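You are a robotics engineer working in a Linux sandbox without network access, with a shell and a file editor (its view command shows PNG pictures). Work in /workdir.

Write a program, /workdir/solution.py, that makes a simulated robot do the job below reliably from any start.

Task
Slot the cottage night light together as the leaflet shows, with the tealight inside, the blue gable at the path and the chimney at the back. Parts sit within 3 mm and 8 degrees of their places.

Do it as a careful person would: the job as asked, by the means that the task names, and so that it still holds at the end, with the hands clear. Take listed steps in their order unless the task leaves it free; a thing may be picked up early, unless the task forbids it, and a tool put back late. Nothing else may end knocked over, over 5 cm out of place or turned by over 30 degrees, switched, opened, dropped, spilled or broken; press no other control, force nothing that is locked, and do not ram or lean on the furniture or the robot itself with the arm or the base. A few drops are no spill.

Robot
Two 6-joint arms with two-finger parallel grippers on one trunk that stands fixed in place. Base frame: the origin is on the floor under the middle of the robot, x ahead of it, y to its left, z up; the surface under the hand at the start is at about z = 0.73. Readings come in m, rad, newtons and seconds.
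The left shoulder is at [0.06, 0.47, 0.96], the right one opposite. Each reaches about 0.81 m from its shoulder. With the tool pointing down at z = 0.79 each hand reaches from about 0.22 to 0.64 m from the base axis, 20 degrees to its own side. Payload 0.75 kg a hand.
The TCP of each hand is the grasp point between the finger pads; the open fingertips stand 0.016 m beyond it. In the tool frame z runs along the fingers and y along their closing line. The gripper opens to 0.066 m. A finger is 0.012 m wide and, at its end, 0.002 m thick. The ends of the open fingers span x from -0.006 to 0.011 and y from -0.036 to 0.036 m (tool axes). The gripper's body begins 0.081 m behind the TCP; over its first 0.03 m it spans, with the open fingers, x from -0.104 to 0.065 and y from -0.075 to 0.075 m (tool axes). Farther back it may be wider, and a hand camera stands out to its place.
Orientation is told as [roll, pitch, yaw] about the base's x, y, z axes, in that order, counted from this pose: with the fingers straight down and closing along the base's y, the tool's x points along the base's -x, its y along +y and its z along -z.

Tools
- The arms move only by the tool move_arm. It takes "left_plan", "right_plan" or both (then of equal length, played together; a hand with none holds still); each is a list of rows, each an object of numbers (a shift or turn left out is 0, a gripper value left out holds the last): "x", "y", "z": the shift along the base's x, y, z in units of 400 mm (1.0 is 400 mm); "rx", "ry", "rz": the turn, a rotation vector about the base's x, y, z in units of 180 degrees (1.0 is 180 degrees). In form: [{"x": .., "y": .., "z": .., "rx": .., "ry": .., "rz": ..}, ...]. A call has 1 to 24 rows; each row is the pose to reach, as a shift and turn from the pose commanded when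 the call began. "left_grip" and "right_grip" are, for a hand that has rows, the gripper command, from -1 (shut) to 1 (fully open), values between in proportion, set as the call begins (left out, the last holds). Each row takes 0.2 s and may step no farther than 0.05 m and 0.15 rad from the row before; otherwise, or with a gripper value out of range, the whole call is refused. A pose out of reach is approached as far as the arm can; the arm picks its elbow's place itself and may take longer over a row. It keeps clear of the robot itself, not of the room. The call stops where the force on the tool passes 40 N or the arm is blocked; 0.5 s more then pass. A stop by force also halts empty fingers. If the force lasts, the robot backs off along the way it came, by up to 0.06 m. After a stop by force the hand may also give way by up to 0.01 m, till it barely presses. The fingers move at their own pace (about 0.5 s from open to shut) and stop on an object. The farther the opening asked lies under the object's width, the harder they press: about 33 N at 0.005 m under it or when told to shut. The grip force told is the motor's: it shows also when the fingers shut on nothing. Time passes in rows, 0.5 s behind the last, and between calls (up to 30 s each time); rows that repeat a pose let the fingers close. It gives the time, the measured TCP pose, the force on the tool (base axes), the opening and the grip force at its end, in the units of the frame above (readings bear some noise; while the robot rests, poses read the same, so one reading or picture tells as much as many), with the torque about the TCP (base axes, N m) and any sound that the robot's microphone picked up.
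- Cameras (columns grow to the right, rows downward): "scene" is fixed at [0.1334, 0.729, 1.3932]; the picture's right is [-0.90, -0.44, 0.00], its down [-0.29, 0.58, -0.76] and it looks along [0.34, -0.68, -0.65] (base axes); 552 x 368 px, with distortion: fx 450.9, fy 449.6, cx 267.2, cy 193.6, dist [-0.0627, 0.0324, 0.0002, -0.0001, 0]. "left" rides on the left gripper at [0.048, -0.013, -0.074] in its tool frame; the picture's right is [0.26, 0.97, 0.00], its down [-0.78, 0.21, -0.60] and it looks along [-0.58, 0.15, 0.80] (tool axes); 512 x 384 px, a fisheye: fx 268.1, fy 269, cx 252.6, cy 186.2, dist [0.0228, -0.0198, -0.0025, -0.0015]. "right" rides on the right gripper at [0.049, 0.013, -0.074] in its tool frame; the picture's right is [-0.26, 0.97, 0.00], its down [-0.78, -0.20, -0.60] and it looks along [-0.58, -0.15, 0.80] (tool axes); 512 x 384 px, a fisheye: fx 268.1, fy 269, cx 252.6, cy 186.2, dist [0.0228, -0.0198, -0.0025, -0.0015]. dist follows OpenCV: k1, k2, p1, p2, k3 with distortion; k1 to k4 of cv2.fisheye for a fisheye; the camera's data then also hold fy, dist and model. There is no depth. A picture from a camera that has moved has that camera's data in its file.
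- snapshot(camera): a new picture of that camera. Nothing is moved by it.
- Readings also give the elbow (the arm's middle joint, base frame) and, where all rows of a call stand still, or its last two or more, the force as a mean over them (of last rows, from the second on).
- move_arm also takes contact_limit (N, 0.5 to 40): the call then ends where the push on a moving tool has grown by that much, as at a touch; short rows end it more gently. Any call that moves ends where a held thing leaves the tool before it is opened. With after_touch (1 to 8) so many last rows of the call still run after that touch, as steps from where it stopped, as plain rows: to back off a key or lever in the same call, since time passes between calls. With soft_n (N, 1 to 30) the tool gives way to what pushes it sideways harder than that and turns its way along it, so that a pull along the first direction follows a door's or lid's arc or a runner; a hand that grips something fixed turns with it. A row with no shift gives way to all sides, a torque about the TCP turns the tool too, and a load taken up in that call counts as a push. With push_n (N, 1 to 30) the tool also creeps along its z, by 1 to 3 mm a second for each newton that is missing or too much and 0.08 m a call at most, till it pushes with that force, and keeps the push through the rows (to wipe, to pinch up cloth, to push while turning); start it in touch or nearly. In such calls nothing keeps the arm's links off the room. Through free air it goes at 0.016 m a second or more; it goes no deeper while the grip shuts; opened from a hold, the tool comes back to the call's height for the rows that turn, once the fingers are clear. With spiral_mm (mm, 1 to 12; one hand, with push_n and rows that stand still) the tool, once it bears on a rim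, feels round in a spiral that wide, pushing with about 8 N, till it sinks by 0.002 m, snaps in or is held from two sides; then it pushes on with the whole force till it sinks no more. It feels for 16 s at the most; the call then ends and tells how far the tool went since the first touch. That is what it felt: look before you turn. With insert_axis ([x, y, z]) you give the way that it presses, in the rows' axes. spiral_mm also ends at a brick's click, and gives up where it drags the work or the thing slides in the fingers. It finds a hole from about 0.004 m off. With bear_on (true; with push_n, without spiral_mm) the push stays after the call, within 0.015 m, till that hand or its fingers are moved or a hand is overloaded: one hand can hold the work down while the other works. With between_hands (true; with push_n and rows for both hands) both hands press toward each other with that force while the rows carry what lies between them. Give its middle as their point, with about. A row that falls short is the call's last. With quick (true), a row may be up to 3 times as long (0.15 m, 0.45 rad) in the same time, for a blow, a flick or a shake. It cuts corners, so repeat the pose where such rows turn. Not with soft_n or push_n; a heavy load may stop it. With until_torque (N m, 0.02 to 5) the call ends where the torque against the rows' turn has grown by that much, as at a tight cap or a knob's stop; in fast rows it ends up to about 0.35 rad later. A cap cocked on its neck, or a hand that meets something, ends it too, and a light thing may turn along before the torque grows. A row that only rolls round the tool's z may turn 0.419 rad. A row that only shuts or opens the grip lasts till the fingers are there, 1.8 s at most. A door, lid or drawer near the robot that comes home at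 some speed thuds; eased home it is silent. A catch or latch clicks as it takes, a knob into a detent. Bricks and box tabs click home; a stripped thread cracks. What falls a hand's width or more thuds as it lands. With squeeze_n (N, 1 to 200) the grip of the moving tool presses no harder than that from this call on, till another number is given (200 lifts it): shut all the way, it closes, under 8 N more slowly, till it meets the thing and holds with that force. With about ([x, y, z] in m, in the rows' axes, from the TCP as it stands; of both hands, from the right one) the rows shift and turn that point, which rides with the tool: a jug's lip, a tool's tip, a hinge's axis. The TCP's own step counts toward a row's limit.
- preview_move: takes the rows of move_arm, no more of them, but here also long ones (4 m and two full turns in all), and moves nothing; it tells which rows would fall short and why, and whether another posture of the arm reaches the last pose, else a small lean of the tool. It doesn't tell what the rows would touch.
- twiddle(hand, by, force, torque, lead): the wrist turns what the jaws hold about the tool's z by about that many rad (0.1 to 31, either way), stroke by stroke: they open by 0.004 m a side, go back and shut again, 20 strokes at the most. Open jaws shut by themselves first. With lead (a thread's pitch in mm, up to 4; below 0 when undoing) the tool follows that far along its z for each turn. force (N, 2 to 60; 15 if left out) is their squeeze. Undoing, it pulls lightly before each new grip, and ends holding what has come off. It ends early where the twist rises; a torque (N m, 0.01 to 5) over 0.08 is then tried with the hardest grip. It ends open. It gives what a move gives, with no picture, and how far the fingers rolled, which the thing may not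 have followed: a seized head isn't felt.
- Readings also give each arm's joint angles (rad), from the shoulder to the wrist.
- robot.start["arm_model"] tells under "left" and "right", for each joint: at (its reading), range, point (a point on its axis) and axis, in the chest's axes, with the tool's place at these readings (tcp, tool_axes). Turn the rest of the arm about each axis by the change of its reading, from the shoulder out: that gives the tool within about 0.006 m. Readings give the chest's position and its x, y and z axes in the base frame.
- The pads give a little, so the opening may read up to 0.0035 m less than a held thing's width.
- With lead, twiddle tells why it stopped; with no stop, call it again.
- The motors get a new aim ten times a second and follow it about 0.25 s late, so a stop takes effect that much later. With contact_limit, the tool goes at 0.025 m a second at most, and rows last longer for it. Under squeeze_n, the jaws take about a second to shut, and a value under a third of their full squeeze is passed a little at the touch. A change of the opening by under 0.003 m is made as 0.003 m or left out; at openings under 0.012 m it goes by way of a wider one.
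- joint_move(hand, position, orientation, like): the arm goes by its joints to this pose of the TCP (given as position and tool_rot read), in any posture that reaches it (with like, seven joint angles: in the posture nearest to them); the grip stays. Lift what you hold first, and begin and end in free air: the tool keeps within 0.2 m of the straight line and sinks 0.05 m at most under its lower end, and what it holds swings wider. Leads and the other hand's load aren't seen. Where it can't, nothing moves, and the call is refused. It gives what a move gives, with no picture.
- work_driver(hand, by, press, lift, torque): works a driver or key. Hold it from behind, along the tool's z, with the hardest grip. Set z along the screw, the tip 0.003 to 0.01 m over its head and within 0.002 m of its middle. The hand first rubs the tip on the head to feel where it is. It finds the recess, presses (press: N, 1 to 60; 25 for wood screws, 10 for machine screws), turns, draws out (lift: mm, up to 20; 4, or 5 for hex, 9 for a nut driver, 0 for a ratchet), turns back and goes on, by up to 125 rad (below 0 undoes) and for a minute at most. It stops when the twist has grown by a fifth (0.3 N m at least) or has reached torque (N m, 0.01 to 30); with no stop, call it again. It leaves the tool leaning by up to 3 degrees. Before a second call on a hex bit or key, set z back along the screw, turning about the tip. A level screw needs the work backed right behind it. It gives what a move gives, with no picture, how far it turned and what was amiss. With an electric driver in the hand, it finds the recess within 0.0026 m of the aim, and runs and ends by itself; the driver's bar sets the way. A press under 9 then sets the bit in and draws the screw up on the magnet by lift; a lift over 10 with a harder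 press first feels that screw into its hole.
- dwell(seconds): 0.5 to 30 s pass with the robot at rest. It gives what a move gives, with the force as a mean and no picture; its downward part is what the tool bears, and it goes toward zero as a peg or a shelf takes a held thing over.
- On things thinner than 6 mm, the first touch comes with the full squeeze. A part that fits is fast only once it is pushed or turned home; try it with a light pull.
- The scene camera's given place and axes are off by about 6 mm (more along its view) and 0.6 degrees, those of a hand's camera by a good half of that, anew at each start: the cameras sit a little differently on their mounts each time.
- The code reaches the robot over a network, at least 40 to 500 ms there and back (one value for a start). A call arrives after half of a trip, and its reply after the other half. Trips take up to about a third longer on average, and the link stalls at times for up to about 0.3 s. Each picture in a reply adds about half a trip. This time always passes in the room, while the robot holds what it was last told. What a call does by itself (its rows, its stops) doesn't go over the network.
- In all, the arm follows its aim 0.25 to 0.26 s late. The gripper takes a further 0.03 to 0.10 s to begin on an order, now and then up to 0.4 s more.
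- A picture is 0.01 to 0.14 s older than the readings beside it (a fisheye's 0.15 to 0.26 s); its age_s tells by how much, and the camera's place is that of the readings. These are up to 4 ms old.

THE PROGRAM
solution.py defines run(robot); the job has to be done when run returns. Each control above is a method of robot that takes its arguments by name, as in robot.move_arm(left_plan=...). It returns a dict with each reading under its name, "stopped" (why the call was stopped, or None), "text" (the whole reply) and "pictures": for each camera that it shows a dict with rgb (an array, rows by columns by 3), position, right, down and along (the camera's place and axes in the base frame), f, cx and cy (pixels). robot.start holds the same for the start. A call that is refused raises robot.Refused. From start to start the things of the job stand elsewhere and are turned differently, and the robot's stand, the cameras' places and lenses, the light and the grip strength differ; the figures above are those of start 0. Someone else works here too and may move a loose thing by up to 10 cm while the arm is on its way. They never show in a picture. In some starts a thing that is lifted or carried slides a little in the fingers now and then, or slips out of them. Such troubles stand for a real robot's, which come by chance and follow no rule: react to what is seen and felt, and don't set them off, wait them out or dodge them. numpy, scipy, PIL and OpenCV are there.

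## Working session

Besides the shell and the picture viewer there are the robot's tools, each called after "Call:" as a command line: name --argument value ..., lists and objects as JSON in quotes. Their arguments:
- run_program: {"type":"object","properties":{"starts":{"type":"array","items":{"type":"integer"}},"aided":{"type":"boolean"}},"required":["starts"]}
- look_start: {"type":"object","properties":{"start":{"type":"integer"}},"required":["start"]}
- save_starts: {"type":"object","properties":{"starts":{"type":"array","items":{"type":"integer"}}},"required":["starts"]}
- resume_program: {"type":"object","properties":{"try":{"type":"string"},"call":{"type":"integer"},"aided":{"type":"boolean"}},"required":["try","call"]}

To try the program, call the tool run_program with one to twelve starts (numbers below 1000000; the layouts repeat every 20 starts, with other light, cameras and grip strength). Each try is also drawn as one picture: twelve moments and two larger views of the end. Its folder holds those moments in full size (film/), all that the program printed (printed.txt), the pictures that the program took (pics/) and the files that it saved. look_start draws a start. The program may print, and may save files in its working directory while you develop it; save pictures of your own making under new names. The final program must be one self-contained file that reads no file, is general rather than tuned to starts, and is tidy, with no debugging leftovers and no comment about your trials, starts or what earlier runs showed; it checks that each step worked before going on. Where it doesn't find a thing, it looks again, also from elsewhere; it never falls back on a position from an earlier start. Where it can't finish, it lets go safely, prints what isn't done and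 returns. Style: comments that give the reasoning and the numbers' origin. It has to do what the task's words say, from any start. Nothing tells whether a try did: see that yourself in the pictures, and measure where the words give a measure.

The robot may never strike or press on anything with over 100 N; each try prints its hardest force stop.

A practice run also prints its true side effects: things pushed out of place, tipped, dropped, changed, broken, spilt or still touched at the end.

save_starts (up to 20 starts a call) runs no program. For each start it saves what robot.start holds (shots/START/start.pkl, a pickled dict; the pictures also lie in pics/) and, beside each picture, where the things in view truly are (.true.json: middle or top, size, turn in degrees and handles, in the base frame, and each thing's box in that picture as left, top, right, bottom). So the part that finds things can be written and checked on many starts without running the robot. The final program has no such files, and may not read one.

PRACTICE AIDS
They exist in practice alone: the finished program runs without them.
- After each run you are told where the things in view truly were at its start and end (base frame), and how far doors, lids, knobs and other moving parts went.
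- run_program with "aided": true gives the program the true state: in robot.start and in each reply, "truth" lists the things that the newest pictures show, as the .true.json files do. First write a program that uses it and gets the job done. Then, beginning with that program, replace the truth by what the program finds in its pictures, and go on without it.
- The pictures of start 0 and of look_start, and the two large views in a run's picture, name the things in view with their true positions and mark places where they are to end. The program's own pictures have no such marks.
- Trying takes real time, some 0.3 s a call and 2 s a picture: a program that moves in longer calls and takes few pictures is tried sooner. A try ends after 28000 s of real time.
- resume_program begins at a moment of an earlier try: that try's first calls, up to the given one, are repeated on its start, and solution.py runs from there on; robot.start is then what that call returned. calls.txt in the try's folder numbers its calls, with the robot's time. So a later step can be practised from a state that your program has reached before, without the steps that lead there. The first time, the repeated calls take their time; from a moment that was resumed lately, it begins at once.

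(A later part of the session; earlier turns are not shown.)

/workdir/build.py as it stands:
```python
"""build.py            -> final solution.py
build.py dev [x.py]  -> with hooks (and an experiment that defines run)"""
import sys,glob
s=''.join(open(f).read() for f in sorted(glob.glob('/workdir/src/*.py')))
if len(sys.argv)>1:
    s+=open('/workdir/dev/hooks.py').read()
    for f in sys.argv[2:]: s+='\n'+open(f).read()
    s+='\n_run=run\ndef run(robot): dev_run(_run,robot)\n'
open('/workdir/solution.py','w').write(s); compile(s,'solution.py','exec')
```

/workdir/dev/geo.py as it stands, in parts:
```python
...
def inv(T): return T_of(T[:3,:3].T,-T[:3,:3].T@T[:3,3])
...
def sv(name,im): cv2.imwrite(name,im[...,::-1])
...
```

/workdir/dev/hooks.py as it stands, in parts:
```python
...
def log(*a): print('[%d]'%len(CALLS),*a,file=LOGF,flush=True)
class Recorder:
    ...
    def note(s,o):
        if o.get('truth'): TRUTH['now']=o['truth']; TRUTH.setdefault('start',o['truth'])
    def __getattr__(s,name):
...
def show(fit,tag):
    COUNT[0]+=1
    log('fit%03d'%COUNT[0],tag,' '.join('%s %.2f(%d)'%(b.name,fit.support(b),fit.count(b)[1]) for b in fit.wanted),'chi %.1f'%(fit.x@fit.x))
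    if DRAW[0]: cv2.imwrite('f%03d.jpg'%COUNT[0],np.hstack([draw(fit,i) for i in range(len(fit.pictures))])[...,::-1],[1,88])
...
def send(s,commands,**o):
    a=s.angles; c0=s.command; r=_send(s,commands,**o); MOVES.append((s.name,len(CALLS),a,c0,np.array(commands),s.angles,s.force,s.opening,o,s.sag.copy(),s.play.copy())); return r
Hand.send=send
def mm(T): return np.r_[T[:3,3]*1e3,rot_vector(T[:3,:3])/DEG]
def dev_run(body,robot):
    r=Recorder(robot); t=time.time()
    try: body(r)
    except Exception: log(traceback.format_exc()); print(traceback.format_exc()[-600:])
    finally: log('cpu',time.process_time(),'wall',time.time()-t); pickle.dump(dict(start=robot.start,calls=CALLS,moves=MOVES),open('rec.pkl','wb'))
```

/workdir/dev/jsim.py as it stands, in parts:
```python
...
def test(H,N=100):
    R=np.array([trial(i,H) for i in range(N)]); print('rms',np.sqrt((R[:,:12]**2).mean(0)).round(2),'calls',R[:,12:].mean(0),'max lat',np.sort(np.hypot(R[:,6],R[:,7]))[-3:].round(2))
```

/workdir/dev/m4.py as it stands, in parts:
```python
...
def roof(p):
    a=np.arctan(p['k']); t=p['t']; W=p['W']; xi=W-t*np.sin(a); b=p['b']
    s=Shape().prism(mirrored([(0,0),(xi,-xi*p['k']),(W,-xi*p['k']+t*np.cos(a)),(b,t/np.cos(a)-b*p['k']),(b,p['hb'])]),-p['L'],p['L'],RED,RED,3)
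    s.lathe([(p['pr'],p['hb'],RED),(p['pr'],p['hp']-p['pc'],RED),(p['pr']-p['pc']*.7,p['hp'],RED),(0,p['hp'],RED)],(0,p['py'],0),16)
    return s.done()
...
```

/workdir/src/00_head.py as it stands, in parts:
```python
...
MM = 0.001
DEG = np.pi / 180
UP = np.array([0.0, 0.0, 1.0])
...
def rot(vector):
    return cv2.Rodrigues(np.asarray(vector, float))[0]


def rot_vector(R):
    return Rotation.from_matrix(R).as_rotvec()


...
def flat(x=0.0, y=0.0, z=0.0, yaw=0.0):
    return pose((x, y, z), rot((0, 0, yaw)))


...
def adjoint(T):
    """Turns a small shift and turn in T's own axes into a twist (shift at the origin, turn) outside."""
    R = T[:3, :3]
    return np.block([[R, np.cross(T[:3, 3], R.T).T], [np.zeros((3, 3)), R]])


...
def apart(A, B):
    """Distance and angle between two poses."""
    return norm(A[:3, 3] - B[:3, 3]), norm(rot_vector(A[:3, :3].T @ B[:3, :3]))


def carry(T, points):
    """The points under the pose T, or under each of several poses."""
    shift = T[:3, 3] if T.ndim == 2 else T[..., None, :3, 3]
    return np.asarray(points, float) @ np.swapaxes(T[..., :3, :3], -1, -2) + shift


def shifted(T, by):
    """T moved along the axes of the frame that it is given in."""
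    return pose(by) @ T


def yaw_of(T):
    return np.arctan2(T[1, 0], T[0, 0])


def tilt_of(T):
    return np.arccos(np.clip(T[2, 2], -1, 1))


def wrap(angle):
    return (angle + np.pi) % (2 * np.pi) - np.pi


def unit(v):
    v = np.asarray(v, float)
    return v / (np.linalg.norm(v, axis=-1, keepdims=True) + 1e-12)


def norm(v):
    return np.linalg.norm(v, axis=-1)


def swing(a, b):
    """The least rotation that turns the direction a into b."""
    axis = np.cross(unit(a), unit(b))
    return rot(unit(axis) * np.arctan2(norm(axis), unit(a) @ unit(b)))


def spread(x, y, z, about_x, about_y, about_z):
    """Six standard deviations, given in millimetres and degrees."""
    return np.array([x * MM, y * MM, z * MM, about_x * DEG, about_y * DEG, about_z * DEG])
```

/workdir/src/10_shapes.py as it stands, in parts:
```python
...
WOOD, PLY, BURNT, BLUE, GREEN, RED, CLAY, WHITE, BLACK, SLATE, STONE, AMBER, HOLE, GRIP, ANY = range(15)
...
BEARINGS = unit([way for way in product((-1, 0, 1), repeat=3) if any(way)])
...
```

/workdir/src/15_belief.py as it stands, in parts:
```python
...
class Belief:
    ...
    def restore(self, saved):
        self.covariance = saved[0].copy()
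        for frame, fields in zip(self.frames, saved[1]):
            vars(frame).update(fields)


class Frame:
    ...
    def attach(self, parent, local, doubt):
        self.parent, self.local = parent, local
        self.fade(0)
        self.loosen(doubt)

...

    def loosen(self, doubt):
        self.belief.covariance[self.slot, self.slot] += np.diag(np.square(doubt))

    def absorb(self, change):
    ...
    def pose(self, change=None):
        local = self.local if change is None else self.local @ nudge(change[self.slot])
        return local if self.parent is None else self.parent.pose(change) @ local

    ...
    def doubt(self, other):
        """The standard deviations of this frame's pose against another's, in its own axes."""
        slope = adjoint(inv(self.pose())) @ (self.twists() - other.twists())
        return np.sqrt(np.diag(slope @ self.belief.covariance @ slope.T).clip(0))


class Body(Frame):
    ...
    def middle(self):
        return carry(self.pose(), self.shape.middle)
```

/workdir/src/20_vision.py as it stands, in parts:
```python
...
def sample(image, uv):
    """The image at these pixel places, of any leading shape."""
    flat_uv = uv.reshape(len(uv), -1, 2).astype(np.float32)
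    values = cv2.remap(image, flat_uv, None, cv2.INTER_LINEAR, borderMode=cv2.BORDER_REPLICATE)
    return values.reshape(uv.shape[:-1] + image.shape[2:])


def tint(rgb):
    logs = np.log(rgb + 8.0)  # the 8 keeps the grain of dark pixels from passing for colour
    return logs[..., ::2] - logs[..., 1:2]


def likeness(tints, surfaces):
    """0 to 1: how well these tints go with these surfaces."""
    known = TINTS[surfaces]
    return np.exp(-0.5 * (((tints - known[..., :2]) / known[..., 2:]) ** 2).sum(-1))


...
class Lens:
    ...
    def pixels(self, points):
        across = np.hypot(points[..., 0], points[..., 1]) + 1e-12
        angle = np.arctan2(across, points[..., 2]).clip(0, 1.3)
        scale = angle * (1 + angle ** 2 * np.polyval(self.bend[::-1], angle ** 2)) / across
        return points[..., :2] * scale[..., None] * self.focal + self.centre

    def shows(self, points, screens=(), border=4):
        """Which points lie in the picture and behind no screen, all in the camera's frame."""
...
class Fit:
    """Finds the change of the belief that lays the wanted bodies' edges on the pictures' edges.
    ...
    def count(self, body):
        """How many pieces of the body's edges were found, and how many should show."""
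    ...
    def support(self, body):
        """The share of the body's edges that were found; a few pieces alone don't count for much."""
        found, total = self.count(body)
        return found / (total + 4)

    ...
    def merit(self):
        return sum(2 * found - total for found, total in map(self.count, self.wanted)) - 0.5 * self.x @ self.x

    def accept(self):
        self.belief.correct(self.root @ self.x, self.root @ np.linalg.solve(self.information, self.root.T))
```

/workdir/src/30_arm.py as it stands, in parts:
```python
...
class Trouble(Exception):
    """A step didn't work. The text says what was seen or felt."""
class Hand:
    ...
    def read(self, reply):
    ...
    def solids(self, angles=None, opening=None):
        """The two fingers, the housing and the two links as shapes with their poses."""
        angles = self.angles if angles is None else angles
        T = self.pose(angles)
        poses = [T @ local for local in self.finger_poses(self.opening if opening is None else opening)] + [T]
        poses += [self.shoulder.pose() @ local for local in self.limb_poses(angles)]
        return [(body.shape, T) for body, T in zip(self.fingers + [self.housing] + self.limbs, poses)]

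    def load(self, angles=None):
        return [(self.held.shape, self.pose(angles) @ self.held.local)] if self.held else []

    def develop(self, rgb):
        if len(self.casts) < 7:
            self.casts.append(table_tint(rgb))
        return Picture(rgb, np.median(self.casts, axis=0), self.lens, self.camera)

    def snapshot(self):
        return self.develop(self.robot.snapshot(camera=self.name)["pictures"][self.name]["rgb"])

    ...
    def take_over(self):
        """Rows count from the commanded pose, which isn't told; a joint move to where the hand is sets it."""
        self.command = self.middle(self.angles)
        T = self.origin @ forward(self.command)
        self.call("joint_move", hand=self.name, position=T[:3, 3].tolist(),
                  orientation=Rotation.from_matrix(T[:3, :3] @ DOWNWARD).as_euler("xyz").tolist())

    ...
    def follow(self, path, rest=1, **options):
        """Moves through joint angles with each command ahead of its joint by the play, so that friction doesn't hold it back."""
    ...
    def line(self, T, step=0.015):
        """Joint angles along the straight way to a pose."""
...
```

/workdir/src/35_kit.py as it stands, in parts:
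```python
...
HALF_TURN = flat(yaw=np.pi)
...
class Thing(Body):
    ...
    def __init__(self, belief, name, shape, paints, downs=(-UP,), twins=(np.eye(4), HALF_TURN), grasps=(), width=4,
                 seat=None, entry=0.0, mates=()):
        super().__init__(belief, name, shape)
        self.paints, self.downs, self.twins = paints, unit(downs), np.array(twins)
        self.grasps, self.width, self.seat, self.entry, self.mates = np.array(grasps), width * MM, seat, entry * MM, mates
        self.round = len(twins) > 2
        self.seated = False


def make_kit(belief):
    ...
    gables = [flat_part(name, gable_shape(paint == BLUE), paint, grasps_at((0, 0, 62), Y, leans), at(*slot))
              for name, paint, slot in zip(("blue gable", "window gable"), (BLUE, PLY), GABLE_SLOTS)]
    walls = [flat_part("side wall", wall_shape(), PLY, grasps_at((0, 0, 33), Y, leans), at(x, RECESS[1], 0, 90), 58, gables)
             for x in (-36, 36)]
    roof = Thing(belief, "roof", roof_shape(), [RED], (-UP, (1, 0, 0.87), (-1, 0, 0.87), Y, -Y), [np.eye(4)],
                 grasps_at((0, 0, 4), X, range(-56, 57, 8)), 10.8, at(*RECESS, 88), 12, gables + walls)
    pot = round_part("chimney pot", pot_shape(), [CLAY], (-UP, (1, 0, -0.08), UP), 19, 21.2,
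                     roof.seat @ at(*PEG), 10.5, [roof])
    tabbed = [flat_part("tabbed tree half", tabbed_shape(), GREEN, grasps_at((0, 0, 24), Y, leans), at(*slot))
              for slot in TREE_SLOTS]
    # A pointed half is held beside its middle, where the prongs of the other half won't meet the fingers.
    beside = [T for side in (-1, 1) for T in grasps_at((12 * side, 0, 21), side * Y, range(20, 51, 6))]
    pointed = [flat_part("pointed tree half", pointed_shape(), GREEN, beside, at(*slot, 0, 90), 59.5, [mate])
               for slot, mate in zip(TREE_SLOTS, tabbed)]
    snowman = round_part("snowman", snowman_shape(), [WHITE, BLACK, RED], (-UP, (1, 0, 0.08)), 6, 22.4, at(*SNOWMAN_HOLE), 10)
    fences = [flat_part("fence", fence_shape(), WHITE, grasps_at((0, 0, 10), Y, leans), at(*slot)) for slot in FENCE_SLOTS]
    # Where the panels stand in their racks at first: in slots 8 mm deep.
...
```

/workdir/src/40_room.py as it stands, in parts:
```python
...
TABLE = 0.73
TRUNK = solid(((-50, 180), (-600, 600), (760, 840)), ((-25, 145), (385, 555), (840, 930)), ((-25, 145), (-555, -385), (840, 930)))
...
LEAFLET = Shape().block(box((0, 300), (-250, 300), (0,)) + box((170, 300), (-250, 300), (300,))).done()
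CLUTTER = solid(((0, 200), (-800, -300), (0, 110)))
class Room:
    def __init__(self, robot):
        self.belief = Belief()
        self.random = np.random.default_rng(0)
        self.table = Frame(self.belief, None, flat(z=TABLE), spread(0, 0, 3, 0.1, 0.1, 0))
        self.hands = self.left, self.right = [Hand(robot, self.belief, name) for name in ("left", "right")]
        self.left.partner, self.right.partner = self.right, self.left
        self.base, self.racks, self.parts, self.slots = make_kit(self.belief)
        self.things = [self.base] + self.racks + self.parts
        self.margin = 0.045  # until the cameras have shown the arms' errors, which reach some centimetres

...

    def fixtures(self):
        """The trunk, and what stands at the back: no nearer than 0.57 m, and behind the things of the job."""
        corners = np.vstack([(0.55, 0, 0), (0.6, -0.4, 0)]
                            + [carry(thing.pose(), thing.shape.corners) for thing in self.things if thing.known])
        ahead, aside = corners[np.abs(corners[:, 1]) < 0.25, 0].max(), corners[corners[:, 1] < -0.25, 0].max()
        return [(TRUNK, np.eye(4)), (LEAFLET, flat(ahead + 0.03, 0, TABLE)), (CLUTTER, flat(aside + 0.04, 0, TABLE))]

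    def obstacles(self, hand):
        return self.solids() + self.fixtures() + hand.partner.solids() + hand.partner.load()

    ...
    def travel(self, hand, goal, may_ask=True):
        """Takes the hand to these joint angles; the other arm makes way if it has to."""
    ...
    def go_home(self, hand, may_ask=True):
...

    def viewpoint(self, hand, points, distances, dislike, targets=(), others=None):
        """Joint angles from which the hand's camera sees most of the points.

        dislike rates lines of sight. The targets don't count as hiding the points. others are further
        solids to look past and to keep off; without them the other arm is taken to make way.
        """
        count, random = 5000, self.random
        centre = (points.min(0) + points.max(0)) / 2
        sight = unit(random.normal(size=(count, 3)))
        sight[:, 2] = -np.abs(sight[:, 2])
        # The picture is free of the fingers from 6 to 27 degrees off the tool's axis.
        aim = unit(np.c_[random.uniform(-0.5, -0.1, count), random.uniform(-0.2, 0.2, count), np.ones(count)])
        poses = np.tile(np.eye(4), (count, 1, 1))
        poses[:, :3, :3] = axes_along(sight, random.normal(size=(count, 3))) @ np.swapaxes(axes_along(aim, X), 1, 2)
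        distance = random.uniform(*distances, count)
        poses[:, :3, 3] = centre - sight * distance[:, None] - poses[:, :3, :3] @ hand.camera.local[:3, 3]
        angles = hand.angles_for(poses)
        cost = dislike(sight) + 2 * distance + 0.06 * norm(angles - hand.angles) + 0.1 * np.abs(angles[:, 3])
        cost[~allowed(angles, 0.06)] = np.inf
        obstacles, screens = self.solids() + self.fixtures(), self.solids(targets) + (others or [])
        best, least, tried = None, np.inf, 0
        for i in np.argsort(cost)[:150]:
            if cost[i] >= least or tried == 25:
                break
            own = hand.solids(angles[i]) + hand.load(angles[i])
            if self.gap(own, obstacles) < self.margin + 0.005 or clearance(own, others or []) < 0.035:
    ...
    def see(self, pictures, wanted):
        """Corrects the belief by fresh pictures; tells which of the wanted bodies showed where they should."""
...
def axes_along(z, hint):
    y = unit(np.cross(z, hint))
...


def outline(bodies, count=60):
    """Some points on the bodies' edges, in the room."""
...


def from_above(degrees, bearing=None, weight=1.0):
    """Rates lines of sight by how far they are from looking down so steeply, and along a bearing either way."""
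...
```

```bash
cd /workdir && cat > src/50_find.py <<'E'


# ---------------------------------------------------------------------------------------------
# Finding things: colours tell where to look, edges tell whether it is the thing and how it lies
# ---------------------------------------------------------------------------------------------

WHOLE_TABLE = ((0.16, 0.82), (-0.6, 0.6))


def top_view(room, picture, area, cell, z):
    """The picture laid onto a level plane: the places of its cells, their colours, and which of them show."""
    grid = np.stack(np.meshgrid(*(np.arange(*span, cell) for span in area), [z], indexing="ij"), -1)[:, :, 0]
    view = inv(picture.camera.pose())
    points = carry(view, grid)
    screens = room.solids([room.base] + room.racks) + [solid for hand in room.hands for solid in hand.solids() + hand.load()]
    coarse = points[1::3, 1::3]
    shown = picture.lens.shows(coarse.reshape(-1, 3), [(shape, view @ T) for shape, T in screens]).reshape(coarse.shape[:2])
    shown = cv2.resize(cv2.erode(shown.astype(np.uint8), np.ones((3, 3))), grid.shape[1::-1], interpolation=cv2.INTER_NEAREST)
    return grid, sample(picture.rgb, picture.lens.pixels(points)), shown > 0


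def evidence(rgb, shown, paints, cell):
    """For each cell from 0.75 (one of the paints) to -0.25 (none); 0 where it doesn't show."""
    tints, light = tint(rgb), cv2.blur(rgb.mean(-1), (3, 3)) + 8
    # White and black have the table's tint; they are told by being lighter or darker than all around them.
    around = np.ones((int(0.05 / cell) | 1,) * 2, np.uint8)
    filled = np.where(shown, light, np.median(light[shown]) if shown.any() else 100).astype(np.float32)
    best = np.zeros(shown.shape)
    for paint in paints:
        like = np.minimum(2 * likeness(tints, paint), 1)
        if paint == WHITE:
            like *= ((light / cv2.morphologyEx(filled, cv2.MORPH_OPEN, around) - 1.08) / 0.12).clip(0, 1)
        if paint == BLACK:
            like *= ((cv2.morphologyEx(filled, cv2.MORPH_CLOSE, around) / light - 1.6) / 0.6).clip(0, 1)
        best = np.maximum(best, like)
    return ((best - 0.25) * shown).astype(np.float32)


def resting(thing, down):
    """The thing as it rests on z = 0 with that side down, its middle over the origin."""
    turn = swing(down, -UP) if down[2] < 0.99 else rot(np.pi * X)
    corners = thing.shape.corners @ turn.T
    return pose(-np.r_[(corners.min(0) + corners.max(0))[:2] / 2, corners[:, 2].min()], turn)


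def sightings(room, picture, thing, area, cell, downs):
    """Where the picture has the thing's colours in its outline and not around it: (score, pose), best first."""
    found = []
    for down in downs:
        rest = resting(thing, down)
        corners = carry(rest, thing.shape.corners)
        flat_thing = thing in room.racks + [room.base]
        grid, rgb, shown = top_view(room, picture, area, cell, TABLE + (corners[:, 2].max() if flat_thing else 0.006 + corners[:, 2].mean()))
        signs = evidence(rgb, shown, thing.paints, cell)
        ring = max(3, int(0.25 * thing.shape.radius / cell))
        half = int(norm(corners[:, :2]).max() / cell) + ring + 1
        yaws = [0] if thing.round and abs(down[2]) > 0.9 else np.arange(0, 180, 5) if flat_thing else np.arange(0, 360, 15)
        for yaw in yaws:
            inside = np.zeros((2 * half + 1,) * 2, np.uint8)
            cells = np.round(carry(at(0, 0, 0, yaw), corners)[:, 1::-1] / cell + half).astype(np.int32)
            cv2.fillConvexPoly(inside, cv2.convexHull(cells), 1)
            outside = cv2.dilate(inside, np.ones((2 * ring + 1,) * 2, np.uint8)) - inside
            scores = cv2.filter2D(signs, -1, inside / inside.sum() - outside / outside.sum(), borderType=cv2.BORDER_CONSTANT)
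            for _ in range(4):
                i, j = np.unravel_index(np.argmax(scores), scores.shape)
                if scores[i, j] > 0.2:
                    found.append((scores[i, j], flat(*grid[i, j, :2], TABLE, yaw * DEG) @ rest))
                cv2.circle(scores, (int(j), int(i)), half, 0, -1)
    return sorted(found, key=lambda sighting: -sighting[0])


def stand(room, thing, T, doubt):
    """Lets the thing rest at a pose that is given on the table, on whatever lies there; doubt is in mm and degrees."""
    foot = carry(T, thing.shape.probes)
    foot = foot[foot[:, 2] < TABLE + 0.003]
    parent, lift, unsure = room.table, 0.0, (0.5, 0.5)
    for board in room.racks + [room.base]:
        if board.known and thing in room.parts:
            beyond = (np.abs(carry(inv(board.pose()), foot)[:, :2]) - board.shape.corners.max(0)[:2]).max(1)
            height = -board.shape.corners[:, 2].min()
            if beyond.max() < -0.008:
                parent, lift, unsure = board, height, (0.7, 1.5)
            elif beyond.min() < 0.008:  # it may lean on the edge
                lift, unsure = height / 2, (6, np.clip(np.degrees(0.7 * height / np.ptp(foot[:, :2], axis=0).max()), 5, 16))
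    local = inv(parent.pose()) @ shifted(T, lift * UP)
    thing.attach(parent, local, np.zeros(6))
    thing.loosen(spread(doubt[0], doubt[0], unsure[0], unsure[1], unsure[1], doubt[1]), pose(thing.middle()))


def recognise(room, picture, thing, poses, doubt):
    """Fits the thing at each pose and keeps the best, if its edges show."""
    best = None
    for T in poses:
        stand(room, thing, T, doubt)
        for seed in (0, 1):
            fit = Fit([picture], [thing], seed)
            if fit.support(thing) >= Fit.ENOUGH and (best is None or fit.merit() > best[0].merit()):
                best = fit, T
    if best:
        stand(room, thing, best[1], doubt)
        best[0].accept()
    thing.known = best is not None
    return thing.known


def distinct(sighted, count, distance, angle):
    """The best few poses that differ from each other by so much."""
    poses = []
    for _, T in sighted:
        if len(poses) < count and all(d > distance or a > angle for d, a in (apart(T, other) for other in poses)):
            poses.append(T)
    return poses
E
python - <<'E'
p='/workdir/src/15_belief.py'; s=open(p).read()
s=s.replace('''    def loosen(self, doubt):
        self.belief.covariance[self.slot, self.slot] += np.diag(np.square(doubt))
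''','''    def loosen(self, doubt, axes=None):
        """Adds doubt, in the frame's own axes or in those of another pose in the room."""
        root = np.diag(doubt) if axes is None else adjoint(inv(self.pose()) @ axes) * doubt
        self.belief.covariance[self.slot, self.slot] += root @ root.T
''')
open(p,'w').write(s)
E
cat > dev/dv.py <<'E'
import sys,glob,pickle,os,json,time; sys.path.insert(0,'/workdir/dev')
exec(compile('\n'.join(open(f).read() for f in sorted(glob.glob('/workdir/src/*.py'))),'src','exec'))
from geo import sv,camT,toolT
np.set_printoptions(linewidth=200,suppress=True,precision=2)
def draw(fit,i=0,s=1.5):
    pc=fit.pictures[i]; im=cv2.resize(pc.rgb.clip(0,255).astype(np.uint8),None,fx=s,fy=s,interpolation=cv2.INTER_CUBIC); first=0
    for b,e in fit.found:
        if e.picture is pc:
            for uv,h in zip(e.uv,fit.hits[first:first+len(e.uv)]):
                cv2.circle(im,tuple(np.round(((uv+.5)*s-.5)*16).astype(int)),11,(0,255,255) if h else (255,0,255),-1,cv2.LINE_AA,4)
        first+=len(e.uv)
    return np.ascontiguousarray(im[::-1,::-1])
def tile(ims,cols,name='/workdir/v/a.png'):
    ims=list(ims)
    while len(ims)%cols: ims.append(ims[0]*0)
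    sv(name,np.vstack([np.hstack(ims[i:i+cols]) for i in range(0,len(ims),cols)]))
class Still:
    def __init__(s,n): s.start=pickle.load(open(f'/workdir/shots/{n}/start.pkl','rb')); s.truth=json.load(open(glob.glob(f'/workdir/shots/{n}/pics/*scene*.true.json')[0]))['things']
    def true(s,name): return [t for t in s.truth if t['name']==name]
def mm(T): return np.r_[T[:3,3]*1e3,rot_vector(T[:3,:3])/DEG]
E
cat > dev/s1.py <<'E'
from dv import *
ims=[]
for n in map(int,sys.argv[1:]):
    r=Still(n); t=time.time(); room=Room(r); out='%d %.1fs'%(n,time.time()-t)
    for h in room.hands:
        pc=h.develop(r.start['pictures'][h.name]['rgb'])
        ok=room.see([pc],h.fingers); f=Fit([pc],h.fingers); out+=' | fing %.2f %.2f'%tuple(f.support(b) for b in h.fingers)
        rack=room.racks[h.side<0]
        for th,name,area in((rack,'wall board' if h.side>0 else 'roof board',((.2,.7),(.1,.6) if h.side>0 else (-.55,-.05))),(room.base,'cottage base',((.2,.7),(-.25,.35)))):
            t=time.time(); S=sightings(room,pc,th,area,.004,th.downs)
            if not S: out+=' %s none'%th.name; continue
            Ts=distinct(S,2,.02,.2); Ts=Ts[:1]+([Ts[0]@HALF_TURN] if th is room.base else [])
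            ok=recognise(room,pc,th,Ts,(14,4)); tr=r.true(name)
            f=Fit([pc],[th]); out+=' %s sc %.2f ok %d sup %.2f(%d) %.1fs'%(th.name[-4:],S[0][0],ok,f.support(th),f.count(th)[1],time.time()-t)
            if tr: out+=' %s %.0f'%((th.middle()-tr[0]['centre'])[:2].round(3)*1e3,wrap(yaw_of(th.pose())-tr[0]['yaw']*DEG)/DEG)
        f=Fit([pc],[b for b in (rack,room.base) if b.known]+h.fingers); ims.append(draw(f,0,1))
        th.known=False
    print(out)
tile(ims[:12],4)
E
python dev/s1.py 0 1 2 3 4 5 6 7 8 9 10 11 12 13 14 15 16 17 18 19
```

```text
0 0.3s | fing 0.89 0.94 rack sc 0.50 ok 1 sup 0.73(116) 0.3s base sc 0.64 ok 1 sup 0.95(238) 0.7s [-12. -10.] -3 | fing 0.78 0.92 rack sc 0.56 ok 1 sup 0.92(159) 0.3s [ 8. -4.] -177 base sc 0.61 ok 1 sup 0.97(250) 0.7s [-3.  1.] 3
1 0.3s | fing 0.90 0.94 rack sc 0.44 ok 1 sup 0.66(95) 0.3s base sc 0.51 ok 1 sup 0.95(215) 0.7s [-6. -3.] -1 | fing 0.84 0.92 rack sc 0.55 ok 1 sup 0.70(203) 0.4s [ 5. -4.] 179 base sc 0.55 ok 1 sup 0.97(222) 0.7s [ 8. -2.] -0
2 0.2s | fing 0.93 0.86 rack sc 0.40 ok 1 sup 0.74(90) 0.3s [-5.  2.] -180 base sc 0.58 ok 1 sup 0.93(184) 0.6s [-1. -0.] 0 | fing 0.85 0.93 rack sc 0.66 ok 1 sup 0.84(112) 0.3s base sc 0.57 ok 1 sup 0.94(191) 0.7s [ 3. -5.] -2
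3 0.2s | fing 0.95 0.91 rack sc 0.53 ok 1 sup 0.75(135) 0.3s base sc 0.50 ok 1 sup 0.96(219) 0.6s [ -6. -11.] -3 | fing 0.85 0.91 rack sc 0.38 ok 1 sup 0.83(77) 0.3s [ 4. -3.] 179 base sc 0.54 ok 1 sup 0.95(213) 0.6s [ 4. -3.] -0
4 0.3s | fing 0.89 0.94 rack sc 0.54 ok 1 sup 0.84(188) 0.3s [-2. -8.] 179 base sc 0.32 ok 1 sup 0.94(284) 0.7s [-5. -6.] -1 | fing 0.80 0.91 rack sc 0.49 ok 1 sup 0.86(128) 0.3s base sc 0.50 ok 1 sup 0.94(219) 0.7s [-13.  11.] 3
5 0.2s | fing 0.90 0.90 rack sc 0.50 ok 1 sup 0.72(156) 0.3s [-9. 56.] 91 base sc 0.71 ok 1 sup 0.98(358) 0.7s [ 9. 36.] 1 | fing 0.78 0.93 rack sc 0.52 ok 1 sup 0.66(173) 0.3s base sc 0.65 ok 1 sup 0.97(191) 0.7s [ 6. -2.] -1
6 0.3s | fing 0.92 0.86 rack sc 0.49 ok 1 sup 0.78(213) 0.4s [ 7. -9.] 177 base sc 0.59 ok 1 sup 0.97(229) 0.7s [-8. -9.] -3 | fing 0.78 0.91 rack sc 0.53 ok 1 sup 0.69(96) 0.3s base sc 0.59 ok 1 sup 0.96(210) 0.7s [-3.  4.] 2
7 0.3s | fing 0.95 0.90 rack sc 0.46 ok 1 sup 0.75(175) 0.3s base sc 0.49 ok 1 sup 0.97(211) 0.6s [-3.  2.] -1 | fing 0.88 0.94 rack sc 0.38 ok 1 sup 0.87(164) 0.3s [ 5. -5.] 179 base sc 0.53 ok 1 sup 0.97(218) 0.7s [12. -5.] -1
8 0.2s | fing 0.91 0.84 rack sc 0.52 ok 1 sup 0.69(210) 0.4s base sc 0.33 ok 1 sup 0.93(166) 0.6s [-21. -10.] -3 | fing 0.85 0.90 rack sc 0.49 ok 1 sup 0.50(94) 0.3s [-82. -29.] -95 base sc 0.39 ok 1 sup 0.94(168) 0.7s [ 18. -33.] -4
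9 0.3s | fing 0.87 0.90 rack sc 0.51 ok 1 sup 0.90(150) 0.3s [1. 7.] 180 base sc 0.59 ok 1 sup 0.98(232) 0.7s [-3. -2.] -1 | fing 0.87 0.91 rack sc 0.50 ok 1 sup 0.91(65) 0.3s base sc 0.51 ok 1 sup 0.85(171) 0.7s [ 7. -7.] -1
10 0.3s | fing 0.88 0.94 rack sc 0.49 ok 1 sup 0.66(115) 0.3s base sc 0.28 ok 1 sup 0.75(120) 0.6s [-2.  4.] 2 | fing 0.75 0.91 rack sc 0.58 ok 1 sup 0.64(152) 0.3s [-8. -1.] 176 base sc 0.59 ok 1 sup 0.97(219) 0.7s [12. -3.] -4
11 0.3s | fing 0.91 0.94 rack sc 0.48 ok 1 sup 0.58(123) 0.3s [10. -5.] 176 base sc 0.55 ok 1 sup 0.96(226) 0.7s [-4. -5.] -3 | fing 0.81 0.94 rack sc 0.44 ok 1 sup 0.81(81) 0.3s base sc 0.52 ok 1 sup 0.94(243) 0.7s [ 7. -9.] -1
12 0.3s | fing 0.91 0.91 rack sc 0.53 ok 1 sup 0.61(117) 0.3s base sc 0.72 ok 1 sup 0.98(283) 0.7s [-10.   6.] 2 | fing 0.80 0.94 rack sc 0.41 ok 1 sup 0.77(129) 0.3s [-10. -12.] 177 base sc 0.46 ok 1 sup 0.96(186) 0.7s [ 11. -12.] -3
13 0.3s | fing 0.94 0.89 rack sc 0.52 ok 1 sup 0.78(200) 0.4s [-3. -4.] 176 base sc 0.54 ok 1 sup 0.94(223) 0.7s [-20.  -7.] -4 | fing 0.82 0.94 rack sc 0.46 ok 1 sup 0.69(92) 0.3s base sc 0.48 ok 1 sup 0.95(163) 0.7s [ 1. -7.] -3
14 0.3s | fing 0.93 0.88 rack sc 0.51 ok 1 sup 0.66(148) 0.4s [-19.   8.] 90 base sc 0.44 ok 1 sup 0.96(177) 0.7s [-3.  8.] -0 | fing 0.86 0.92 rack sc 0.55 ok 0 sup 0.48(131) 0.4s base sc 0.52 ok 1 sup 0.97(220) 0.7s [ 3. -7.] -2
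15 0.3s | fing 0.88 0.93 rack sc 0.51 ok 1 sup 0.78(156) 0.4s [ -7. -11.] -179 base sc 0.44 ok 1 sup 0.93(183) 0.8s [-8. -6.] 1 | fing 0.76 0.91 rack sc 0.49 ok 1 sup 0.85(62) 0.3s base sc 0.37 ok 0 sup 0.26(212) 0.9s [-34. -38.] 82
16 0.3s | fing 0.89 0.94 rack sc 0.46 ok 1 sup 0.78(112) 0.3s [-30.  29.] 92 base sc 0.47 ok 1 sup 0.94(203) 0.7s [ 5. 19.] 2 | fing 0.81 0.93 rack sc 0.48 ok 1 sup 0.85(126) 0.3s base sc 0.59 ok 1 sup 0.96(232) 0.8s [1. 1.] 1
17 0.3s | fing 0.91 0.88 rack sc 0.48 ok 1 sup 0.69(111) 0.3s base sc 0.66 ok 1 sup 0.98(309) 0.8s [8. 5.] 3 | fing 0.81 0.90 rack sc 0.49 ok 1 sup 0.63(111) 0.3s [5. 2.] 178 base sc 0.63 ok 1 sup 0.96(227) 0.8s [ 9. -5.] -1
18 0.3s | fing 0.94 0.91 rack sc 0.45 ok 1 sup 0.76(113) 0.3s [ 1. -8.] 178 base sc 0.61 ok 1 sup 0.96(218) 0.7s [-5. -6.] -1 | fing 0.88 0.89 rack sc 0.41 ok 1 sup 0.77(130) 0.3s [-6. -5.] 180 base sc 0.49 ok 1 sup 0.95(236) 0.7s [ 2. -3.] -1
19 0.3s | fing 0.83 0.91 rack sc 0.53 ok 1 sup 0.77(125) 0.3s [-24.  -1.] -90 base sc 0.68 ok 1 sup 0.95(311) 0.8s [-1.  7.] 0 | fing 0.78 0.95 rack sc 0.54 ok 1 sup 0.65(63) 0.3s base sc 0.31 ok 1 sup 0.93(125) 0.7s [-16.  21.] 5
```

```bash
cd /workdir && python - <<'E'
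p='src/50_find.py'; s=open(p).read()
old=s[s.index('def recognise'):s.index('def distinct')]
s=s.replace(old,'''def recognise(room, picture, thing, poses, doubt):
    """Fits the thing at each pose, a rack along with its panels, and keeps the best if its edges show."""
    panels = [part for part, (rack, _) in room.slots.items() if rack is thing]
    for part in panels:
        part.attach(thing, room.slots[part][1], IN_SLOT)
    best = None
    for T in poses:
        stand(room, thing, T, doubt)
        for seed in (0, 1):
            fit = Fit([picture], [thing] + panels, seed)
            if fit.support(thing) >= Fit.ENOUGH and (best is None or fit.merit() > best[0].merit()):
                best = fit, T
    if best:
        stand(room, thing, best[1], doubt)
        best[0].accept()
    for body in [thing] + panels:
        body.known = best is not None
    return thing.known


''')
s=s.replace('''WHOLE_TABLE = ((0.16, 0.82), (-0.6, 0.6))
''','''WHOLE_TABLE = ((0.16, 0.82), (-0.6, 0.6))
LOOKOUTS = [(0.44, -0.28), (0.62, -0.3), (0.38, 0.0), (0.6, -0.05), (0.4, -0.46), (0.42, 0.3), (0.6, 0.25), (0.27, -0.15)]
IN_SLOT = spread(0.7, 0.7, 0.3, 1.5, 0.5, 0.7)  # the play of a panel in its slot
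NUDGED = spread(1.5, 1.5, 0, 0, 0, 0.7)  # how far a board may slide when something on it is handled
''')
s+='''

def confirm(room, hand, thing, distances):
    """Looks from the side: that shows how high the thing lies and, for roof and pot, which way round."""
    lead = 0.0
    for _ in range(4):
        bearing = rot(room.random.uniform(0, np.pi) * UP) @ X
        picture = room.view(hand, outline([thing]), distances, from_above(32 if thing.double is not None else 45, bearing), [thing])
        if thing.double is not None:
            saved, merits = room.belief.saved(), []
            for local in (thing.local, thing.local @ thing.double):
                thing.attach(thing.parent, local, spread(2, 2, 2, 3, 3, 3))
                merits.append(max(Fit([picture], [thing], seed).merit() for seed in (0, 1)))
            room.belief.restore(saved)
            lead += merits[0] - merits[1]
            if lead < 0:
                thing.attach(thing.parent, thing.local @ thing.double, spread(2, 2, 2, 3, 3, 3))
                lead = -lead
        if not room.see([picture], [thing]):
            return False
        if thing.double is None or lead > 14:  # the few edges that differ have all shown once
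            break
    return True


def examine(room, thing, spot, downs):
    """Takes a close look at a spot; tells whether the thing is there."""
    hand = room.left if spot[1] > 0.02 else room.right
    size = thing.shape.radius
    distances = (0.13 + 0.6 * size, 0.18 + size)
    picture = room.view(hand, spot + size * BEARINGS[BEARINGS[:, 2] >= 0] * (0.8, 0.8, 0.2), distances, from_above(75))
    area = [(middle - size - 0.05, middle + size + 0.05) for middle in spot[:2]]
    sighted = sightings(room, picture, thing, area, max(0.0012, size / 45), downs)
    if thing in room.parts:
        poses, doubt = distinct(sighted, 4 + 2 * len(downs), 0.015, 0.45), (3.5, 7)
    else:
        poses, doubt = [T @ twin for T in distinct(sighted, 2, 0.03, 0.4) for twin in thing.twins], (8, 3)
    if recognise(room, picture, thing, poses, doubt) and thing in room.parts:
        sight = unit(thing.middle() - hand.camera.pose()[:3, 3])
        thing.loosen(spread(0, 0, 4, 0, 0, 0), pose(thing.middle(), axes_along(sight, X)))
        thing.known = confirm(room, hand, thing, distances)
    if thing.known:
        room.make_space(thing)
    return thing.known


def search(room, things, near, fallen=False):
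    """Finds things, beginning where they are expected. fallen lets them lie in any way from the first."""
    for thing in things:
        thing.known = False
    lookouts = [near[:2]] + sorted(LOOKOUTS, key=lambda spot: norm(np.subtract(spot, near[:2])))
    for second_round in (False, True):
        tried = []
        for x, y in lookouts:
            wanted = [thing for thing in things if not thing.known]
            if not wanted:
                return
            points = np.array([(x + i, y + j, TABLE + 0.02) for i, j in product((-0.09, -0.03, 0.03, 0.09), repeat=2)])
            bearing = rot(room.random.uniform(0, np.pi) * UP) @ X
            picture = room.view(room.left if y > 0.02 else room.right, points, (0.27, 0.34), from_above(68, bearing, 0.5))
            hints = []
            for thing in wanted:
                downs = thing.downs if fallen or second_round or thing.round else thing.downs[:1]
                sighted = sightings(room, picture, thing, WHOLE_TABLE, 0.002 if thing.round else 0.004, downs[:2])
                for score, T in sighted:
                    spot = carry(T, thing.shape.middle)
                    # The leaflet shows the same things in the same colours.
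                    hints.append((score - 0.2 * (spot[0] > 0.58 and abs(spot[1]) < 0.27), thing, spot, downs))
            looks = dict.fromkeys(wanted, 0)
            for score, thing, spot, downs in sorted(hints, key=lambda hint: -hint[0]):
                new = all(other is not thing or norm((spot - place)[:2]) > 0.03 for other, place in tried)
                if new and not thing.known and looks[thing] < 2 and score > (0.2 if second_round else 0.3):
                    looks[thing] += 1
                    tried.append((thing, spot))
                    examine(room, thing, spot, downs)
    missing = [thing.name for thing in things if not thing.known]
    if missing:
        raise Trouble("couldn't find the " + " and the ".join(missing))
'''
open(p,'w').write(s)

p='src/40_room.py'; s=open(p).read()
old=s[s.index('    def fixtures'):s.index('    def obstacles')]
s=s.replace(old,'''    def make_space(self, thing):
        """The leaflet and the other work stand behind whatever is found in front of them."""
        x, y, _ = carry(thing.pose(), thing.shape.corners).T
        self.ahead = x[np.abs(y) < 0.25].max(initial=self.ahead)
        self.aside = x[y < -0.25].max(initial=self.aside)

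    def fixtures(self):
        return [(TRUNK, np.eye(4)), (LEAFLET, flat(self.ahead + 0.03, 0, TABLE)), (CLUTTER, flat(self.aside + 0.04, 0, TABLE))]

''')
s=s.replace('''        self.margin = 0.045''','''        self.ahead, self.aside = 0.53, 0.6  # so far the table is known to be free of fixtures
        self.margin = 0.045''')
open(p,'w').write(s)

p='src/35_kit.py'; s=open(p).read()
s=s.replace('''        self.seated = False
''','''        self.double = None  # a pose in which it looks nearly the same
        self.seated = False
''')
s=s.replace('''    tabbed = [''','''    roof.double, pot.double = HALF_TURN, pose((0, 0, 27 * MM), rot(np.pi * X))
    tabbed = [''')
open(p,'w').write(s)
E
cat > src/70_job.py <<'E'


# ---------------------------------------------------------------------------------------------
# The job
# ---------------------------------------------------------------------------------------------

def survey(room):
    """Finds everything, and learns the errors of the arms and their cameras on the way."""
    for hand in room.hands:
        room.see([hand.develop(hand.robot.start["pictures"][hand.name]["rgb"])], hand.fingers)
        hand.take_over()
    for hand in room.hands:
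        hand.follow(hand.line(shifted(hand.pose(), (0, 0.06 * hand.side, 0))))
        room.see([hand.snapshot()], hand.fingers)
    room.go_home(room.right)
    search(room, [room.base], (0.46, 0.04))
    for hand, rack in zip(room.hands, room.racks):
        # The base's slots make it the best mark; each view has the wrist at other angles.
        for turn in range(5):
            bearing = rot(turn * 72 * DEG * UP) @ X
            points = outline([room.base])
            angles = room.viewpoint(hand, points, (0.2, 0.28), from_above((75, 45)[turn % 2], bearing), roam=True)
            if angles is not None:
                room.travel(hand, angles)
                room.see([hand.snapshot()], [room.base] + hand.fingers)
        search(room, [rack], (0.42, 0.32 * hand.side))
        room.go_home(hand)
    search(room, [part for part in room.parts if part not in room.slots], LOOKOUTS[0])
    room.margin = 0.014
E
python - <<'E'
p='/workdir/src/40_room.py'; s=open(p).read()
s=s.replace("targets=(), others=None):","targets=(), others=None, roam=False):")
s=s.replace("taken to make way.\n","taken to make way.\n        With roam, a pose unlike the present one is preferred to a near one.\n")
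s=s.replace("0.06 * norm(angles - hand.angles) + 0.1 * np.abs(angles[:, 3])","(-0.1 if roam else 0.06) * norm(angles - hand.angles) + 0.1 * np.abs(angles[:, 3])")
open(p,'w').write(s)

p='/workdir/dev/hooks.py'; s=open(p).read()
s=s.replace("MOVES.append((s.name,len(CALLS),a,c0,np.array(commands),s.angles,s.force,s.opening,o,s.sag.copy(),s.play.copy()))","MOVES.append((s.name,len(CALLS),a,c0,np.array(commands),s.angles,s.opening,o,s.bias.copy()))")
s=s.replace("def dev_run",'''def traced(f,fmt=lambda *a,**k:''):
    def g(*a,**k):
        t=time.process_time(); log('>',f.__name__,fmt(*a,**k))
        try: r=f(*a,**k)
        except Trouble as e: log('<',f.__name__,'TROUBLE',e); raise
        log('<',f.__name__,r if isinstance(r,(bool,float,np.bool_)) else '','%.1fs'%(time.process_time()-t)); return r
    return g
examine=traced(examine,lambda room,th,spot,d:'%s %s'%(th.name,spot*1e3))
search=traced(search,lambda room,th,near,**k:[t.name for t in th])
_sightings=sightings
def sightings(room,pc,th,area,cell,downs):
    S=_sightings(room,pc,th,area,cell,downs); best=distinct(S,3,.03,9)
    log('  sighted',th.name,[('%.2f'%[s for s,T in S if T is B][0],(B[:2,3]*1e3).round().tolist()) for B in best])
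    if pc.__dict__.setdefault('saved',0)==0: pc.saved=1; cv2.imwrite('s%03d.jpg'%len(CALLS),pc.rgb.clip(0,255).astype(np.uint8)[::-1,::-1,::-1])
    return S
NAMES={'base':'cottage base','left rack':'wall board','right rack':'roof board','tealight':'battery tealight','blue gable':'door gable','side wall':'side wall panel','roof':'cottage roof','snowman':'snowman figure','fence':'picket fence'}
def versus(th,key='now'):
    c=[t for t in TRUTH.get(key,[]) if t['name']==NAMES.get(th.name,th.name)]
    if not c or not th.known: return '%s known=%s'%(th.name,th.known)
    t=min(c,key=lambda t:norm(th.middle()-t['centre']))
    return '%s off %s yaw %.1f tilt %.1f/%s'%(th.name,((th.middle()-t['centre'])*1e3).round(1),wrap(yaw_of(th.pose())-t['yaw']*DEG)/DEG,tilt_of(th.pose())/DEG,t.get('tilt'))
def dev_run''')
s=s.replace("if o.get('truth'): TRUTH['now']=o['truth']; TRUTH.setdefault('start',o['truth'])","if o.get('truth'): tr=o['truth']; tr=tr['things'] if isinstance(tr,dict) else tr; TRUTH['now']=tr; TRUTH.setdefault('all',[]).extend(tr)")
open(p,'w').write(s)
E
cat > dev/x3.py <<'E'
def run(robot):
    room=Room(robot)
    try: survey(room)
    finally:
        for th in room.things: log(versus(th,'all'))
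        for h in room.hands: log(h.name,h.chain.local/DEG,np.sqrt(np.diag(room.belief.covariance)[h.chain.slot])/DEG,mm(inv(h.origin)@h.shoulder.pose()),h.bias*1e3)
E
python build.py dev dev/x3.py
```

```text
(no output)
```

Call:
run_program --starts '[2]' --aided true

```text
start 2: the program ran to its end; ended at 403 s after 175 calls; force stops 0; side effects: none; picture: runs/011_start2/film.png
truly, at the start (base frame, m): cottage base middle [0.464, -0.017, 0.738], turned -68.0 degrees; door gable middle [0.564, 0.386, 0.783], turned -85.0 degrees; side wall panel middle [0.498, 0.38, 0.76], turned -85.0 degrees; tabbed tree half middle [0.434, 0.375, 0.769], turned -85.0 degrees; picket fence middle [0.373, 0.37, 0.753], turned -85.0 degrees; window gable middle [0.574, 0.266, 0.783], turned -85.0 degrees; side wall panel middle [0.508, 0.26, 0.76], turned -85.0 degrees; tabbed tree half middle [0.444, 0.255, 0.769], turned -85.0 degrees; picket fence middle [0.383, 0.25, 0.753], turned -85.0 degrees; pointed tree half middle [0.469, -0.397, 0.769], turned -80.0 degrees; pointed tree half middle [0.533, -0.386, 0.769], turned -80.0 degrees; battery tealight middle [0.316, -0.272, 0.762], turned 110.0 degrees; cottage roof middle [0.623, -0.376, 0.772], turned 51.0 degrees; chimney pot middle [0.432, -0.474, 0.739], turned -1.0 degrees; snowman figure middle [0.371, -0.415, 0.759], turned -80.0 degrees; wall board middle [0.473, 0.318, 0.736], turned -85.0 degrees
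truly, at the end (base frame, m): cottage base middle [0.464, -0.017, 0.738], turned -68.0 degrees; door gable middle [0.564, 0.386, 0.783], turned -85.0 degrees; side wall panel middle [0.498, 0.38, 0.76], turned -85.0 degrees; tabbed tree half middle [0.434, 0.375, 0.769], turned -85.0 degrees; picket fence middle [0.373, 0.37, 0.753], turned -85.0 degrees; window gable middle [0.574, 0.266, 0.783], turned -85.0 degrees; side wall panel middle [0.508, 0.26, 0.76], turned -85.0 degrees; tabbed tree half middle [0.444, 0.255, 0.769], turned -85.0 degrees; picket fence middle [0.383, 0.25, 0.753], turned -85.0 degrees; pointed tree half middle [0.469, -0.397, 0.769], turned -80.0 degrees; pointed tree half middle [0.533, -0.386, 0.769], turned -80.0 degrees; battery tealight middle [0.316, -0.272, 0.762], turned 110.0 degrees; cottage roof middle [0.623, -0.376, 0.772], turned 51.0 degrees; chimney pot middle [0.432, -0.474, 0.739], turned -1.0 degrees; snowman figure middle [0.371, -0.415, 0.759], turned -80.0 degrees; wall board middle [0.473, 0.318, 0.736], turned -85.0 degrees
, line 1638, in dev_run
    try: body(r)
         ~~~~^^^
  File "solution.py", line 1644, in run
    try: survey(room)
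         ~~~~~~^^^^^^
  File "solution.py", line 1569, in survey
    search(room, [part for part in room.parts if part not in room.slots], LOOKOUTS[0])
    ~~~~~~^^^^^^^^^^^^^^^^^^^^^^^^^^^^^^^^^^^^^^^^^^^^^^^^^^^^^^^^^^^^^^^^^^^^^^^^^^^^
  File "solution.py", line 1618, in g
    try: r=f(*a,**k)
           ~^^^^^^^^
  File "solution.py", line 1541, in search
    raise Trouble("couldn't find the " + " and the ".join(missing))
<run_path>.Trouble: couldn't find the chimney pot
```

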